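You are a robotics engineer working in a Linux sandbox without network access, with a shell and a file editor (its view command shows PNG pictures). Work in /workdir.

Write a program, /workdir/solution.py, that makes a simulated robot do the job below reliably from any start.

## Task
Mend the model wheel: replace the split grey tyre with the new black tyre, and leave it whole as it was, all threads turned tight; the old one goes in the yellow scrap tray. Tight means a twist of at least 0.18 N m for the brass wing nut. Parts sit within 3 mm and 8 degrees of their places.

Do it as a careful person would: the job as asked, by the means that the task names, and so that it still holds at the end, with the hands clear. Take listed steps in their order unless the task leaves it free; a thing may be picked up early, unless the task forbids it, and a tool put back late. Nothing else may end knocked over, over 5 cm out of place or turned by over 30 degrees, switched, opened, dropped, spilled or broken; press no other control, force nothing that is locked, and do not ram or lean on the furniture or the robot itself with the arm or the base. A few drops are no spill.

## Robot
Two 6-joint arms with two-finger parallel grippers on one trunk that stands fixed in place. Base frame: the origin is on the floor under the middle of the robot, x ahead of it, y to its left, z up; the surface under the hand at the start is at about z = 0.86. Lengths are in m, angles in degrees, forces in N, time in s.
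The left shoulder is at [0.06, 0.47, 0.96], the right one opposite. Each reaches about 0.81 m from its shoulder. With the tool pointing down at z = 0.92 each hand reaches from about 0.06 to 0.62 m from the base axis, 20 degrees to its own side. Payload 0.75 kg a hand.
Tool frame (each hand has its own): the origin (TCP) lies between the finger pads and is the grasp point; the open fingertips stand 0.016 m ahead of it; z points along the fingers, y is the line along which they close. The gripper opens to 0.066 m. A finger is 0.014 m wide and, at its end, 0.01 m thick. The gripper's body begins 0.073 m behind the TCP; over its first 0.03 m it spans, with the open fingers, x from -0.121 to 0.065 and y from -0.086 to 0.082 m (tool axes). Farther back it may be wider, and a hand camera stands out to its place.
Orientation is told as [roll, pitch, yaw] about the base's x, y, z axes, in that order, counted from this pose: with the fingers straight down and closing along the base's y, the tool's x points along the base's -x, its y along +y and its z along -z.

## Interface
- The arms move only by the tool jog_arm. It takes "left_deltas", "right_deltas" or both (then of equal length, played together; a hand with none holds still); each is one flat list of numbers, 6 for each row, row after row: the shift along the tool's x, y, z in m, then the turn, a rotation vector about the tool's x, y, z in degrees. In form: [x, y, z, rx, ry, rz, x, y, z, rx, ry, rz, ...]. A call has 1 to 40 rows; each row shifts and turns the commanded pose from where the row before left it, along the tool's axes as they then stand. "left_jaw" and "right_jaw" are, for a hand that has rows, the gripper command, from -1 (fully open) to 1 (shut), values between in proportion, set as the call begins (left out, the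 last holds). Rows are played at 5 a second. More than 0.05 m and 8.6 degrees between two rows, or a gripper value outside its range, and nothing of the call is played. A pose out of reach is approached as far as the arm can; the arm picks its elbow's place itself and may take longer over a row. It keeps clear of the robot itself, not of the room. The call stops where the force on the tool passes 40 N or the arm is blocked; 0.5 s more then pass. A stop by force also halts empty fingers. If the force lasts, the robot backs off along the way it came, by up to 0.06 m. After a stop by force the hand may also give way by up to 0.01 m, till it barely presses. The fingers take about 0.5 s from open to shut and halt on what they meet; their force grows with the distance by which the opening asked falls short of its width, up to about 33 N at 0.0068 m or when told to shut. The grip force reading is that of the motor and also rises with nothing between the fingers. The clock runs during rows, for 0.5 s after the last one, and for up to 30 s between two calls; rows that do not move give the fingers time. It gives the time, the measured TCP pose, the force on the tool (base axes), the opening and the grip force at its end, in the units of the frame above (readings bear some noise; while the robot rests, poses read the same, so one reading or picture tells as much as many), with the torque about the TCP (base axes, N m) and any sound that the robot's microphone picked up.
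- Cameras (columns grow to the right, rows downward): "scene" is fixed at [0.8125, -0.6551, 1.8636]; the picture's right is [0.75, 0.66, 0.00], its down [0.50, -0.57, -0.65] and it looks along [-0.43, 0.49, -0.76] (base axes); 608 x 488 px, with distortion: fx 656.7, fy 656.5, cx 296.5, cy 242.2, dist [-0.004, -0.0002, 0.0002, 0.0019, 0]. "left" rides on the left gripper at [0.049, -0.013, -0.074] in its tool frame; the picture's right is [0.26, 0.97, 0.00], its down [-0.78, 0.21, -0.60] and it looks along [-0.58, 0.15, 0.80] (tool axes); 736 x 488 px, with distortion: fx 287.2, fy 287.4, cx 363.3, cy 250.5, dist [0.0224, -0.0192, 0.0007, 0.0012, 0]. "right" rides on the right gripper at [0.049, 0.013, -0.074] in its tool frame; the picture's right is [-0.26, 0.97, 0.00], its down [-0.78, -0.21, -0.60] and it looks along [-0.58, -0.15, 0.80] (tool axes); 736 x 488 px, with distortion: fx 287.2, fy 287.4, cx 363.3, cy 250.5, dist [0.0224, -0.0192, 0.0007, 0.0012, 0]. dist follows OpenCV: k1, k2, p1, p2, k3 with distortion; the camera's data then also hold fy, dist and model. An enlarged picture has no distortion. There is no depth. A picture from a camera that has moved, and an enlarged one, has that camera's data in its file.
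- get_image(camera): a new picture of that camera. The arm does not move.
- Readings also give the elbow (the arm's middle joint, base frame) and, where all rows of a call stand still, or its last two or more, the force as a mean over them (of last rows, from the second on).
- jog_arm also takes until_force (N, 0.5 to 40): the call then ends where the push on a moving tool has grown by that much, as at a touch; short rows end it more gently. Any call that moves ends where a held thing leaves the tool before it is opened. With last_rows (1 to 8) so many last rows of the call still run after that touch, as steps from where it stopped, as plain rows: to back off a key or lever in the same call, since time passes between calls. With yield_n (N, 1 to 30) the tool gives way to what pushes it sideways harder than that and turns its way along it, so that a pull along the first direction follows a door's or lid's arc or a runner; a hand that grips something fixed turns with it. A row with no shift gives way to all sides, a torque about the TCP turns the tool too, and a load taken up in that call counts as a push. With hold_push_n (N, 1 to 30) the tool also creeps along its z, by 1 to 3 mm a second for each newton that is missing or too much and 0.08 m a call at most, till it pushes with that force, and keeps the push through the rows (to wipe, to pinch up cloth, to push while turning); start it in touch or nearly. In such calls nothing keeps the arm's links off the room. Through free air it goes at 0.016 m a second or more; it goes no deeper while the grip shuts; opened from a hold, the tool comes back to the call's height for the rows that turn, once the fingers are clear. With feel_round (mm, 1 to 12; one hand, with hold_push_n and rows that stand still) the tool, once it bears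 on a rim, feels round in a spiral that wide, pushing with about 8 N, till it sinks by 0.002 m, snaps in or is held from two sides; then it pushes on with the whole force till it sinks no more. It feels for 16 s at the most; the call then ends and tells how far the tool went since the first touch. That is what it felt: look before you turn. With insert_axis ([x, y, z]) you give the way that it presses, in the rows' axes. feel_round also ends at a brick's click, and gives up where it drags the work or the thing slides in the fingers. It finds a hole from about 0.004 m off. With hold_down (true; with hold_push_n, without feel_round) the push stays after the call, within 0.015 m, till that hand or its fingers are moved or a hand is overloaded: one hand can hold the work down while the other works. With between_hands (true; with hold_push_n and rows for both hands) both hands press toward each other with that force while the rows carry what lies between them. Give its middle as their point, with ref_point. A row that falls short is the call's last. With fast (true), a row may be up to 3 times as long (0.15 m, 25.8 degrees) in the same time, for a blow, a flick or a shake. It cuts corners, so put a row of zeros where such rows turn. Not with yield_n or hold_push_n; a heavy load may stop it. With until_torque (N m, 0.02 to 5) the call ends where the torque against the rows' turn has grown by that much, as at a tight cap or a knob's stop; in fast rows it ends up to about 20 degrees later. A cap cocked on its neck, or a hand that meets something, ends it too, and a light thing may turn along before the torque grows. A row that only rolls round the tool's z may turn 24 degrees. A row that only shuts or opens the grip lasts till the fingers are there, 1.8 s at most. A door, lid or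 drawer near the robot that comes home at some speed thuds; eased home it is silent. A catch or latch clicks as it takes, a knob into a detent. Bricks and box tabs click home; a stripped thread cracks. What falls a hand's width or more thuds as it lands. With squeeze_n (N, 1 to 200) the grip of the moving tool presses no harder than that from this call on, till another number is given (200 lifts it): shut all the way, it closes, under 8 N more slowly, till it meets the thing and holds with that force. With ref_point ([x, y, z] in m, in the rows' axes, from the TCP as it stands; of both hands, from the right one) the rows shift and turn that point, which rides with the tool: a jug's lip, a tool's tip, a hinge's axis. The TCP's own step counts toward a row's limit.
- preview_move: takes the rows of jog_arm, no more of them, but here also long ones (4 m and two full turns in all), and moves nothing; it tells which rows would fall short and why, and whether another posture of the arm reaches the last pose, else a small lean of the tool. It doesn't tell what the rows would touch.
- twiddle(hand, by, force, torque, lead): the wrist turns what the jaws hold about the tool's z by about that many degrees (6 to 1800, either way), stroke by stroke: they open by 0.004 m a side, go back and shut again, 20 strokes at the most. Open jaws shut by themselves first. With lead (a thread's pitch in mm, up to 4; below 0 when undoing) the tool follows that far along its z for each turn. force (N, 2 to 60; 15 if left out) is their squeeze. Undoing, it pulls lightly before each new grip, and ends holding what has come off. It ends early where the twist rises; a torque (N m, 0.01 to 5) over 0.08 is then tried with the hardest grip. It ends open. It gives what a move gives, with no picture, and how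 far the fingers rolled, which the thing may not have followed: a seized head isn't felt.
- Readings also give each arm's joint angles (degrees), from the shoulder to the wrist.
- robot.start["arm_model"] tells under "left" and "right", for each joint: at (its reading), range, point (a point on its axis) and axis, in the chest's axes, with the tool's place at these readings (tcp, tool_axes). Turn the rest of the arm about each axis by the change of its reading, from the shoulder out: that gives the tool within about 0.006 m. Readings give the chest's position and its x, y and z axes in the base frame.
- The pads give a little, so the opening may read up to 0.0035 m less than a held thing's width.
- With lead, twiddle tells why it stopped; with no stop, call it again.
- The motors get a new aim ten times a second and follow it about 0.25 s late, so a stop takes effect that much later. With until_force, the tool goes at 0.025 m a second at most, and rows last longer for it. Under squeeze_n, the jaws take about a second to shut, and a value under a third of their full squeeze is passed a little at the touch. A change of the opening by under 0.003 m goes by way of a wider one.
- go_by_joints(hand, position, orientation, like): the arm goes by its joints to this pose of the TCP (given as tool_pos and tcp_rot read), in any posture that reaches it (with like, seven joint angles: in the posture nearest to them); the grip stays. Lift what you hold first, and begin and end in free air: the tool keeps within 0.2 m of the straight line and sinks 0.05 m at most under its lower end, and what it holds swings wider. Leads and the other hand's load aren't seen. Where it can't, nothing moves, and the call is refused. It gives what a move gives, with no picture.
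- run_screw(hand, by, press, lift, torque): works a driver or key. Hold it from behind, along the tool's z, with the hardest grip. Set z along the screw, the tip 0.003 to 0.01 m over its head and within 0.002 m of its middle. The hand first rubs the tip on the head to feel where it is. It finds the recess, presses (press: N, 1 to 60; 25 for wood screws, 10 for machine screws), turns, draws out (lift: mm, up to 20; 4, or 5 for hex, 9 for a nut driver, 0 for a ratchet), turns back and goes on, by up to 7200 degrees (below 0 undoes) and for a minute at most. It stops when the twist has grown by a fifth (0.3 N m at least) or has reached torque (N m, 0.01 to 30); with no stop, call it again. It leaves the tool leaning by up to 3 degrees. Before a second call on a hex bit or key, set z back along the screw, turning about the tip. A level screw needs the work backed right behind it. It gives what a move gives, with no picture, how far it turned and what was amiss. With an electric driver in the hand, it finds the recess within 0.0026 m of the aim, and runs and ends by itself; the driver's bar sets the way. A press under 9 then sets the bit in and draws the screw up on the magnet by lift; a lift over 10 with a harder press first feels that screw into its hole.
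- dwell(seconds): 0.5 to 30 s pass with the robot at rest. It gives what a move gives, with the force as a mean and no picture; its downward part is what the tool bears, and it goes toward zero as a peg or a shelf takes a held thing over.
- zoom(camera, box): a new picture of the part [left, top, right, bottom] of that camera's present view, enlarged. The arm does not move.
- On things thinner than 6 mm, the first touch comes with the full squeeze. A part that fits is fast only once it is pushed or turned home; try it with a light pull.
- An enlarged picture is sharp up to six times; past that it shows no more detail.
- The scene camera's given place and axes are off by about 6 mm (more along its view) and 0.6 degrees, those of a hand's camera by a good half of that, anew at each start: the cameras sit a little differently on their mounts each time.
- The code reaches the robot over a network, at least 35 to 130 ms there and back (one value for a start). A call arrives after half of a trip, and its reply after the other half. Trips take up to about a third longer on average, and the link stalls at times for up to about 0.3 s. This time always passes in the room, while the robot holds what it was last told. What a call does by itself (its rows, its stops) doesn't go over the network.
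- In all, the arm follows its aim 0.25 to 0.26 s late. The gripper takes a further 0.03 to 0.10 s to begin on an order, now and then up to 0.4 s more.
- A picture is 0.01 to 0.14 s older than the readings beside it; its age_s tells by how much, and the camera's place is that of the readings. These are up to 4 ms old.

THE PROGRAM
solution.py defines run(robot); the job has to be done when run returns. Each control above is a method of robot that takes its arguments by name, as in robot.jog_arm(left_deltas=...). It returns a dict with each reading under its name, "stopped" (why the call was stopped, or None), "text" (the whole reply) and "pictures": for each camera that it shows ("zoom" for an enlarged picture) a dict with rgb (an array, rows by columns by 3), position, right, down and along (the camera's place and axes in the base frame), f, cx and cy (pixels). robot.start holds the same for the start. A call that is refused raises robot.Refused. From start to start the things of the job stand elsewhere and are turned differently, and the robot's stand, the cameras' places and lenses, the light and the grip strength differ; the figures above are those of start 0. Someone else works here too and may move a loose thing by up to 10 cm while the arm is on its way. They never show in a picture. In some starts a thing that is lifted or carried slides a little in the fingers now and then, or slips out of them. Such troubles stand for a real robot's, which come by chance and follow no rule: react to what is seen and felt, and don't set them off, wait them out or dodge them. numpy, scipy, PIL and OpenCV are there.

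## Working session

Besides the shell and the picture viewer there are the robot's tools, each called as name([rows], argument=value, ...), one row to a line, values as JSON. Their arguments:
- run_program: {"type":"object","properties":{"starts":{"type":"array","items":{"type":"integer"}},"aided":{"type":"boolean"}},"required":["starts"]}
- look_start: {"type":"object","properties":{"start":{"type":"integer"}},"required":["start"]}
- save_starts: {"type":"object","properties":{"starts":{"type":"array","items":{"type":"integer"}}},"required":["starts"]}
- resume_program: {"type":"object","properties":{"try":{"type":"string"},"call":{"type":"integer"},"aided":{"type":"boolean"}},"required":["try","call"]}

Start 0 reads:
clock: 0.0
left_tool_pos: [0.2851, 0.0457, 1.1058]
left_tcp_rot: [0.9, 0.5, -0.2]
left_ft_force: [-0.8, -0.1, -0.1]
left_torque: [0.03, 0.01, 0.01]
left_finger_gap: 0.066
left_grip_force: 0.1
left_joint angles: [62.1, 32.4, 0.0, 33.2, 0.0, 115.5, 61.8]
left_elbow: [0.1571, 0.2852, 1.181]
right_tool_pos: [0.3226, -0.2659, 1.1331]
right_tcp_rot: [-0.5, 0.5, 0.2]
right_ft_force: [-0.2, -0.3, 0.2]
right_torque: [0.04, -0.03, 0.0]
right_finger_gap: 0.0659
right_grip_force: 0.0
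right_joint angles: [37.9, -3.1, 0.0, 79.6, 0.0, 104.2, 37.6]
right_elbow: [0.0933, -0.4451, 1.2635]
chest position: [0.0001, -0.0, 0.9601]
chest axes: [[1.0, 0.0004, 0.0], [-0.0004, 1.0, 0.0], [0.0, 0.0, 1.0]]
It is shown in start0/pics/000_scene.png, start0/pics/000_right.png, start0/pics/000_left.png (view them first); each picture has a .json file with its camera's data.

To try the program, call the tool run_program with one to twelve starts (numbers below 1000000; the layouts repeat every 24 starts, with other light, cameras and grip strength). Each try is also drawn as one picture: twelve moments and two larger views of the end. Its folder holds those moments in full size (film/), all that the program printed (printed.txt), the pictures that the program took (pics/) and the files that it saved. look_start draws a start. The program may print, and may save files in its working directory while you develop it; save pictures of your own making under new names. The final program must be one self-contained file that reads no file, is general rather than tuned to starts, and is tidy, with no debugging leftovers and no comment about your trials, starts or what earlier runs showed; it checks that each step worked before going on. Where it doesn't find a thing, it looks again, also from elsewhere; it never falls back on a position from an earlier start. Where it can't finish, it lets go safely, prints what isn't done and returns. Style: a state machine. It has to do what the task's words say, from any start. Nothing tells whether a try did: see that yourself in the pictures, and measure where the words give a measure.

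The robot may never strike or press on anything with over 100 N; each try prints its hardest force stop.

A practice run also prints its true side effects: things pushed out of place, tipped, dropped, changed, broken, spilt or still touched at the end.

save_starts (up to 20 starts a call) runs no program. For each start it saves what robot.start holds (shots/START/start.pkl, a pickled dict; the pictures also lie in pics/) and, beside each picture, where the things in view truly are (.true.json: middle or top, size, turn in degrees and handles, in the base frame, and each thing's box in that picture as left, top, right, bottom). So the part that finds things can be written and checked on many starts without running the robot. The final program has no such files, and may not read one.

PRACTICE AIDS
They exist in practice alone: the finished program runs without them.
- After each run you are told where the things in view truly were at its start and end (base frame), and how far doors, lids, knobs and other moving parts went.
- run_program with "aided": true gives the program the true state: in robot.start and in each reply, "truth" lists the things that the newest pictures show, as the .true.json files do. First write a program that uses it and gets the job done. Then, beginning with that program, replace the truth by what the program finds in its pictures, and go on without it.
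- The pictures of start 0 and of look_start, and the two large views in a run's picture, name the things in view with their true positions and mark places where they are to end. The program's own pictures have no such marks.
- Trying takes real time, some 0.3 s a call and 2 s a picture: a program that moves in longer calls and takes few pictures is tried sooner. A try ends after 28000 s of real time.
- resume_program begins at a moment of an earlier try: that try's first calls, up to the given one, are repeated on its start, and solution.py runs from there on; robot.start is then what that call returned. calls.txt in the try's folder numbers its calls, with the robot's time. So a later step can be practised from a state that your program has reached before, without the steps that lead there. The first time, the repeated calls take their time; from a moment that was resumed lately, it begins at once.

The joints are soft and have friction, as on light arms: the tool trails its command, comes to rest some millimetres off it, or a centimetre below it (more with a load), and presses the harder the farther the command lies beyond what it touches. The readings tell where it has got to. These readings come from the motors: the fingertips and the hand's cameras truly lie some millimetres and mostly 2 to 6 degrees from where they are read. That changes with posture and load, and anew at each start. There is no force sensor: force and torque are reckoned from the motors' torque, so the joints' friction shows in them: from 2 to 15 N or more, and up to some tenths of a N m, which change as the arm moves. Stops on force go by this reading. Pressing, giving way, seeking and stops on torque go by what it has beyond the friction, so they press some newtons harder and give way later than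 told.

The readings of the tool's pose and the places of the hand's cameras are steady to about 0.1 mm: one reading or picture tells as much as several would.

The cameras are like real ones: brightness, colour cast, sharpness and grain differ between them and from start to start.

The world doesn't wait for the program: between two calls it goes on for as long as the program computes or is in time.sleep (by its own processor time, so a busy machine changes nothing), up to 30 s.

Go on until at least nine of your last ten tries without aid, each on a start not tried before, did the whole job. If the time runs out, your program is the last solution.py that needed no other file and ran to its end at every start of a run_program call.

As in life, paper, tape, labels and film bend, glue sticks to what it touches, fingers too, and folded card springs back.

```bash
cd /workdir; ls -laR . | head -60; cat start0/pics/*.json; nproc; free -g; python3 --version
```

```text
.:
total 16
drwxr-xr-x  4 agent agent 4096 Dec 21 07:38 .
drwxr-xr-x 22 root  root  4096 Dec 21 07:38 ..
drwxr-xr-x  2 agent agent 4096 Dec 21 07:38 pics
drwxr-xr-x  3 agent agent 4096 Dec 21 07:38 start0

./pics:
total 8
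drwxr-xr-x 2 agent agent 4096 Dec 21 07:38 .
drwxr-xr-x 4 agent agent 4096 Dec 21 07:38 ..

./start0:
total 12
drwxr-xr-x 3 agent agent 4096 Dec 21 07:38 .
drwxr-xr-x 4 agent agent 4096 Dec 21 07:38 ..
drwxr-xr-x 2 agent agent 4096 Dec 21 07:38 pics

./start0/pics:
total 1252
drwxr-xr-x 2 agent agent   4096 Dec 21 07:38 .
drwxr-xr-x 3 agent agent   4096 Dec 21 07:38 ..
-rw-r--r-- 1 agent agent    276 Jan  1  1970 000_left.json
-rw-r--r-- 1 agent agent 420810 Jan  1  1970 000_left.png
-rw-r--r-- 1 agent agent    277 Jan  1  1970 000_right.json
-rw-r--r-- 1 agent agent 450304 Jan  1  1970 000_right.png
-rw-r--r-- 1 agent agent    274 Jan  1  1970 000_scene.json
-rw-r--r-- 1 agent agent 386840 Jan  1  1970 000_scene.png
{"position": [0.2371, 0.0315, 1.1795], "right": [-0.2534, 0.9672, 0.0175], "down": [0.7819, 0.1941, 0.5924], "along": [0.5696, 0.1638, -0.8054], "f": 287.2, "cx": 363.3, "cy": 250.5, "fy": 287.4, "dist": [0.0224, -0.0192, 0.0007, 0.0012, 0], "model": "radial", "age_s": 0.031}{"position": [0.2744, -0.2526, 1.2078], "right": [0.2512, 0.9679, -0.011], "down": [0.7828, -0.1964, 0.5905], "along": [0.5694, -0.1569, -0.807], "f": 287.2, "cx": 363.3, "cy": 250.5, "fy": 287.4, "dist": [0.0224, -0.0192, 0.0007, 0.0012, 0], "model": "radial", "age_s": 0.032}{"position": [0.8125, -0.6551, 1.8636], "right": [0.7539, 0.657, 0.0], "down": [0.5009, -0.5748, -0.647], "along": [-0.4251, 0.4878, -0.7625], "f": 656.7, "cx": 296.5, "cy": 242.2, "fy": 656.5, "dist": [-0.004, -0.0002, 0.0002, 0.0019, 0], "model": "radial", "age_s": 0.017}2
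               total        used        free      shared  buff/cache   available
Mem:               3           0           3           0           0           3
Swap:              0           0           0
Python 3.13.15
```

View /workdir/start0/pics/000_scene.png

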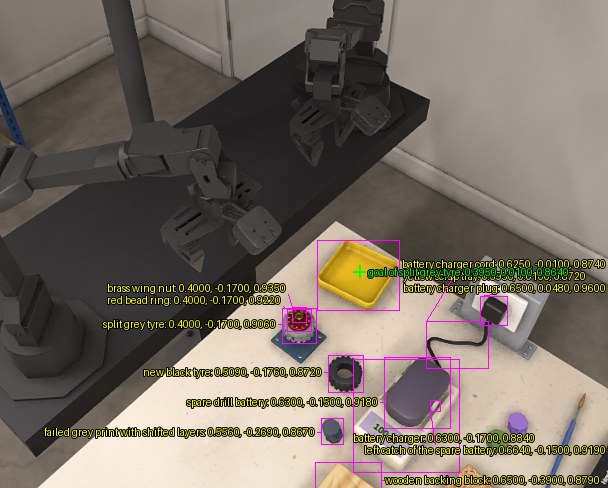

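View /workdir/start0/pics/000_right.png

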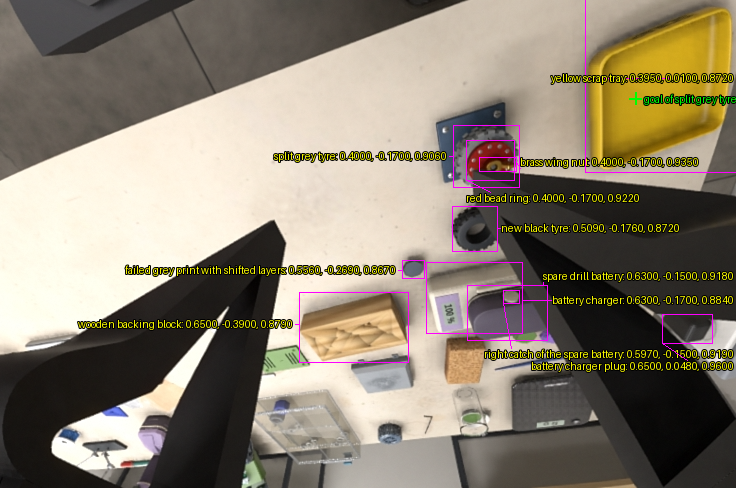

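View /workdir/start0/pics/000_left.png

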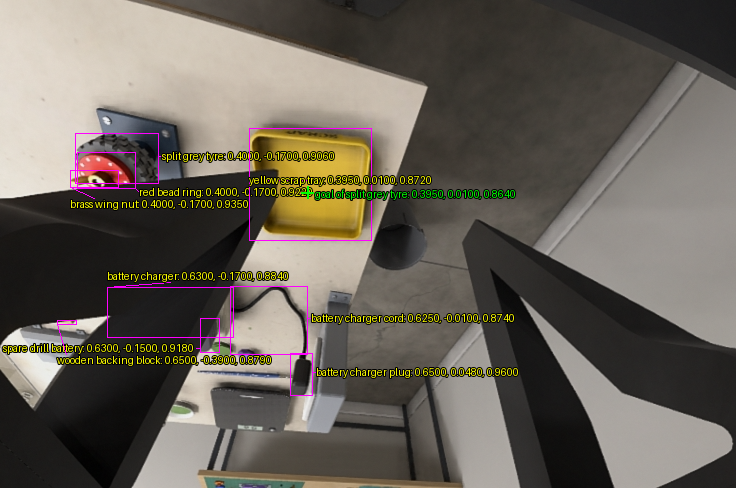

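save_starts(starts=[0,1,2,3,4,5,6,7,8,9,10,11,12,13,14,15,16,17,18,19])

```text
shots/0: start.pkl, pics/000_scene.true.json, pics/000_right.true.json, pics/000_left.true.json
shots/1: start.pkl, pics/000_scene.true.json, pics/000_right.true.json, pics/000_left.true.json
shots/2: start.pkl, pics/000_scene.true.json, pics/000_right.true.json, pics/000_left.true.json
shots/3: start.pkl, pics/000_scene.true.json, pics/000_right.true.json, pics/000_left.true.json
shots/4: start.pkl, pics/000_scene.true.json, pics/000_right.true.json, pics/000_left.true.json
shots/5: start.pkl, pics/000_scene.true.json, pics/000_right.true.json, pics/000_left.true.json
shots/6: start.pkl, pics/000_scene.true.json, pics/000_right.true.json, pics/000_left.true.json
shots/7: start.pkl, pics/000_scene.true.json, pics/000_right.true.json, pics/000_left.true.json
shots/8: start.pkl, pics/000_scene.true.json, pics/000_right.true.json, pics/000_left.true.json
shots/9: start.pkl, pics/000_scene.true.json, pics/000_right.true.json, pics/000_left.true.json
shots/10: start.pkl, pics/000_scene.true.json, pics/000_right.true.json, pics/000_left.true.json
shots/11: start.pkl, pics/000_scene.true.json, pics/000_right.true.json, pics/000_left.true.json
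shots/12: start.pkl, pics/000_scene.true.json, pics/000_right.true.json, pics/000_left.true.json
shots/13: start.pkl, pics/000_scene.true.json, pics/000_right.true.json, pics/000_left.true.json
shots/14: start.pkl, pics/000_scene.true.json, pics/000_right.true.json, pics/000_left.true.json
shots/15: start.pkl, pics/000_scene.true.json, pics/000_right.true.json, pics/000_left.true.json
shots/16: start.pkl, pics/000_scene.true.json, pics/000_right.true.json, pics/000_left.true.json
shots/17: start.pkl, pics/000_scene.true.json, pics/000_right.true.json, pics/000_left.true.json
shots/18: start.pkl, pics/000_scene.true.json, pics/000_right.true.json, pics/000_left.true.json
shots/19: start.pkl, pics/000_scene.true.json, pics/000_right.true.json, pics/000_left.true.json
```

save_starts(starts=[20,21,22,23])

```text
shots/20: start.pkl, pics/000_scene.true.json, pics/000_right.true.json, pics/000_left.true.json
shots/21: start.pkl, pics/000_scene.true.json, pics/000_right.true.json, pics/000_left.true.json
shots/22: start.pkl, pics/000_scene.true.json, pics/000_right.true.json, pics/000_left.true.json
shots/23: start.pkl, pics/000_scene.true.json, pics/000_right.true.json, pics/000_left.true.json
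```

```bash
cd /workdir; cat shots/0/pics/000_scene.true.json; echo; python3 -c "
import pickle,numpy as np
d=pickle.load(open('shots/0/start.pkl','rb'))
for k,v in d.items():
    if k=='pictures':
        for c,p in v.items(): print(c,{a:(b.shape if a=='rgb' else b) for a,b in p.items()})
    else: print(k,repr(v))
"; pip list 2>/dev/null
```

```text
{"time_s": 0.0, "things": [{"name": "new black tyre", "centre": [0.509, -0.176, 0.872], "size": [0.058, 0.058, 0.024], "yaw": 136.0, "tilt": 0, "foot_top_z": [0.86, 0.884], "box": [328, 355, 363, 392]}, {"name": "red bead ring", "centre": [0.4, -0.17, 0.922], "size": [0.042, 0.042, 0.008], "yaw": -90.0, "tilt": 0, "foot_top_z": [0.918, 0.926], "box": [287, 309, 311, 331]}, {"name": "brass wing nut", "centre": [0.4, -0.17, 0.935], "size": [0.034, 0.014, 0.017], "yaw": -90.0, "tilt": 0, "foot_top_z": [0.926, 0.943], "box": [292, 307, 306, 322]}, {"name": "split grey tyre", "centre": [0.4, -0.17, 0.906], "size": [0.058, 0.058, 0.024], "yaw": -90.0, "tilt": 0, "foot_top_z": [0.894, 0.918], "box": [282, 308, 316, 343]}, {"name": "yellow scrap tray", "top": [0.395, 0.01, 0.864], "size": [0.11, 0.11], "yaw": -81.0}, {"name": "yellow scrap tray", "centre": [0.395, 0.01, 0.872], "size": [0.12, 0.12, 0.024], "yaw": -81.0, "tilt": 0, "foot_top_z": [0.86, 0.884], "box": [317, 240, 399, 310]}, {"name": "failed grey print with shifted layers", "centre": [0.556, -0.269, 0.867], "size": [0.039, 0.03, 0.015], "yaw": 164.0, "tilt": 0, "foot_top_z": [0.86, 0.875], "box": [321, 418, 343, 444]}, {"name": "right catch of the spare battery", "centre": [0.597, -0.15, 0.919], "moves": "slides", "axis": [1.0, 0.0, 0.0], "now": -0.0, "shut_open": [0.0, 0.003]}, {"name": "battery charger plug", "centre": [0.65, 0.048, 0.96], "size": [0.036, 0.04, 0.043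], "yaw": 0.0, "tilt": 90, "foot_top_z": [0.94, 0.98], "box": [480, 296, 507, 325]}, {"name": "spare drill battery", "centre": [0.63, -0.15, 0.918], "size": [0.065, 0.112, 0.034], "yaw": 0.0, "tilt": 0, "foot_top_z": [0.901, 0.934], "box": [384, 357, 450, 428]}, {"name": "battery charger", "centre": [0.63, -0.17, 0.884], "size": [0.095, 0.17, 0.048], "yaw": 0.0, "tilt": 0, "foot_top_z": [0.86, 0.908], "box": [353, 359, 459, 472]}, {"name": "battery charger cord", "centre": [0.625, -0.01, 0.874], "corners": [[0.578, -0.022, 0.863], [0.63, -0.085, 0.875], [0.655, 0.033, 0.875], [0.647, 0.038, 0.917]], "top_z": 0.93, "box": [426, 321, 488, 368]}, {"name": "left catch of the spare battery", "centre": [0.664, -0.15, 0.919], "moves": "slides", "axis": [-1.0, 0.0, 0.0], "now": -0.0, "shut_open": [0.0, 0.003], "box": [430, 400, 440, 411]}, {"name": "wooden backing block", "centre": [0.65, -0.39, 0.879], "size": [0.16, 0.09, 0.038], "yaw": 94.0, "tilt": 0, "foot_top_z": [0.86, 0.898], "box": [315, 462, 381, 493]}]}
stopped None
text 'clock: 0.0\nleft_tool_pos: [0.2851, 0.0457, 1.1058]\nleft_tcp_rot: [0.9, 0.5, -0.2]\nleft_ft_force: [-0.8, -0.1, -0.1]\nleft_torque: [0.03, 0.01, 0.01]\nleft_finger_gap: 0.066\nleft_grip_force: 0.1\nleft_joint angles: [62.1, 32.4, 0.0, 33.2, 0.0, 115.5, 61.8]\nleft_elbow: [0.1571, 0.2852, 1.181]\nright_tool_pos: [0.3226, -0.2659, 1.1331]\nright_tcp_rot: [-0.5, 0.5, 0.2]\nright_ft_force: [-0.2, -0.3, 0.2]\nright_torque: [0.04, -0.03, 0.0]\nright_finger_gap: 0.0659\nright_grip_force: 0.0\nright_joint angles: [37.9, -3.1, 0.0, 79.6, 0.0, 104.2, 37.6]\nright_elbow: [0.0933, -0.4451, 1.2635]\nchest position: [0.0001, -0.0, 0.9601]\nchest axes: [[1.0, 0.0004, 0.0], [-0.0004, 1.0, 0.0], [0.0, 0.0, 1.0]]'
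clock 0.0
left_tool_pos [0.2851, 0.0457, 1.1058]
left_tcp_rot [0.9, 0.5, -0.2]
left_ft_force [-0.8, -0.1, -0.1]
left_torque [0.03, 0.01, 0.01]
left_finger_gap 0.066
left_grip_force 0.1
left_joint angles [62.1, 32.4, 0.0, 33.2, 0.0, 115.5, 61.8]
left_elbow [0.1571, 0.2852, 1.181]
right_tool_pos [0.3226, -0.2659, 1.1331]
right_tcp_rot [-0.5, 0.5, 0.2]
right_ft_force [-0.2, -0.3, 0.2]
right_torque [0.04, -0.03, 0.0]
right_finger_gap 0.0659
right_grip_force 0.0
right_joint angles [37.9, -3.1, 0.0, 79.6, 0.0, 104.2, 37.6]
right_elbow [0.0933, -0.4451, 1.2635]
chest position [0.0001, -0.0, 0.9601]
chest axes [[1.0, 0.0004, 0.0], [-0.0004, 1.0, 0.0], [0.0, 0.0, 1.0]]
scene {'position': array([ 0.8125, -0.6551,  1.8636]), 'right': array([0.7539, 0.657 , 0.    ]), 'down': array([ 0.5009, -0.5748, -0.647 ]), 'along': array([-0.4251,  0.4878, -0.7625]), 'f': 656.7, 'cx': 296.5, 'cy': 242.2, 'fy': 656.5, 'dist': array([-0.004 , -0.0002,  0.0002,  0.0019,  0.    ]), 'model': 'radial', 'age_s': 0.017, 'rgb': (488, 608, 3)}
right {'position': array([ 0.2744, -0.2526,  1.2078]), 'right': array([ 0.2512,  0.9679, -0.011 ]), 'down': array([ 0.7828, -0.1964,  0.5905]), 'along': array([ 0.5694, -0.1569, -0.807 ]), 'f': 287.2, 'cx': 363.3, 'cy': 250.5, 'fy': 287.4, 'dist': array([ 0.0224, -0.0192,  0.0007,  0.0012,  0.    ]), 'model': 'radial', 'age_s': 0.032, 'rgb': (488, 736, 3)}
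left {'position': array([0.2371, 0.0315, 1.1795]), 'right': array([-0.2534,  0.9672,  0.0175]), 'down': array([0.7819, 0.1941, 0.5924]), 'along': array([ 0.5696,  0.1638, -0.8054]), 'f': 287.2, 'cx': 363.3, 'cy': 250.5, 'fy': 287.4, 'dist': array([ 0.0224, -0.0192,  0.0007,  0.0012,  0.    ]), 'model': 'radial', 'age_s': 0.031, 'rgb': (488, 736, 3)}
arm_model {'left': {'at': [62.05, 32.41, 0.0, 33.16, 0.0, 115.49, 61.79], 'range': [[-175.0, 175.0], [-104.0, 70.0], [0.0, 0.0], [2.0, 178.0], [-175.0, 175.0], [-105.0, 126.0], [-175.0, 175.0]], 'point': [[0.06, 0.47, -0.0481], [0.06, 0.47, 0.0], [0.06, 0.47, 0.0], [0.1589, 0.2835, 0.2213], [0.2443, 0.1227, 0.3041], [0.2869, 0.0423, 0.3454], [0.286, 0.044, 0.2407]], 'axis': [[0.0, 0.0, -1.0], [0.8834, 0.4687, 0.0], [0.0, 0.0, 0.0], [0.8834, 0.4687, 0.0], [-0.4267, 0.8043, -0.4136], [0.8834, 0.4687, 0.0], [0.0086, -0.0164, 0.9998]], 'slides': [False, False, False, False, False, False, False], 'tcp': [0.2853, 0.0455, 0.1457], 'tool_axes': [[-1.0, 0.0037, 0.0079], [0.0039, 0.9999, 0.0163], [-0.0078, 0.0164, -0.9998]]}, 'right': {'at': [37.86, -3.09, 0.0, 79.58, -0.03, 104.22, 37.59], 'range': [[-175.0, 175.0], [-104.0, 70.0], [0.0, 0.0], [2.0, 178.0], [-175.0, 175.0], [-105.0, 126.0], [-175.0, 175.0]], 'point': [[0.06, -0.47, -0.048], [0.06, -0.47, 0.0], [0.06, -0.47, 0.0], [0.0942, -0.4434, 0.3028], [0.2477, -0.3241, 0.3495], [0.3245, -0.2644, 0.3728], [0.3235, -0.2652, 0.2681]], 'axis': [[0.0, 0.0, 1.0], [-0.6137, 0.7895, 0.0], [0.0, 0.0, 0.0], [-0.6137, 0.7895, 0.0], [0.7677, 0.5968, 0.2335], [-0.6136, 0.7896, -0.0006], [-0.0094, -0.0081, -0.9999]], 'slides': [False, False, False, False, False, False, False], 'tcp': [0.3227, -0.266, 0.1731], 'tool_axes': [[-1.0, -0.0037, 0.0087], [-0.0038, 1.0, -0.008], [-0.0087, -0.0081, -0.9999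]]}}
```

```bash
cd /workdir; mkdir -p tmp; python3 -c "
import cv2,numpy as np
for part in range(2):
    ims=[cv2.imread(f'shots/{i}/pics/000_scene.png') for i in range(part*12,part*12+12)]
    print([i.shape for i in ims])
    ims=[cv2.resize(i,(608,488)) for i in ims]
    cv2.imwrite(f'tmp/m{part}.png',np.vstack([np.hstack(ims[r*3:r*3+3]) for r in range(4)]))
"
```

```text
[(488, 608, 3), (488, 608, 3), (488, 608, 3), (488, 608, 3), (488, 608, 3), (488, 608, 3), (488, 608, 3), (488, 608, 3), (488, 608, 3), (488, 608, 3), (488, 608, 3), (488, 608, 3)]
[(488, 608, 3), (488, 608, 3), (488, 608, 3), (488, 608, 3), (488, 608, 3), (488, 608, 3), (488, 608, 3), (488, 608, 3), (488, 608, 3), (488, 608, 3), (488, 608, 3), (488, 608, 3)]
```

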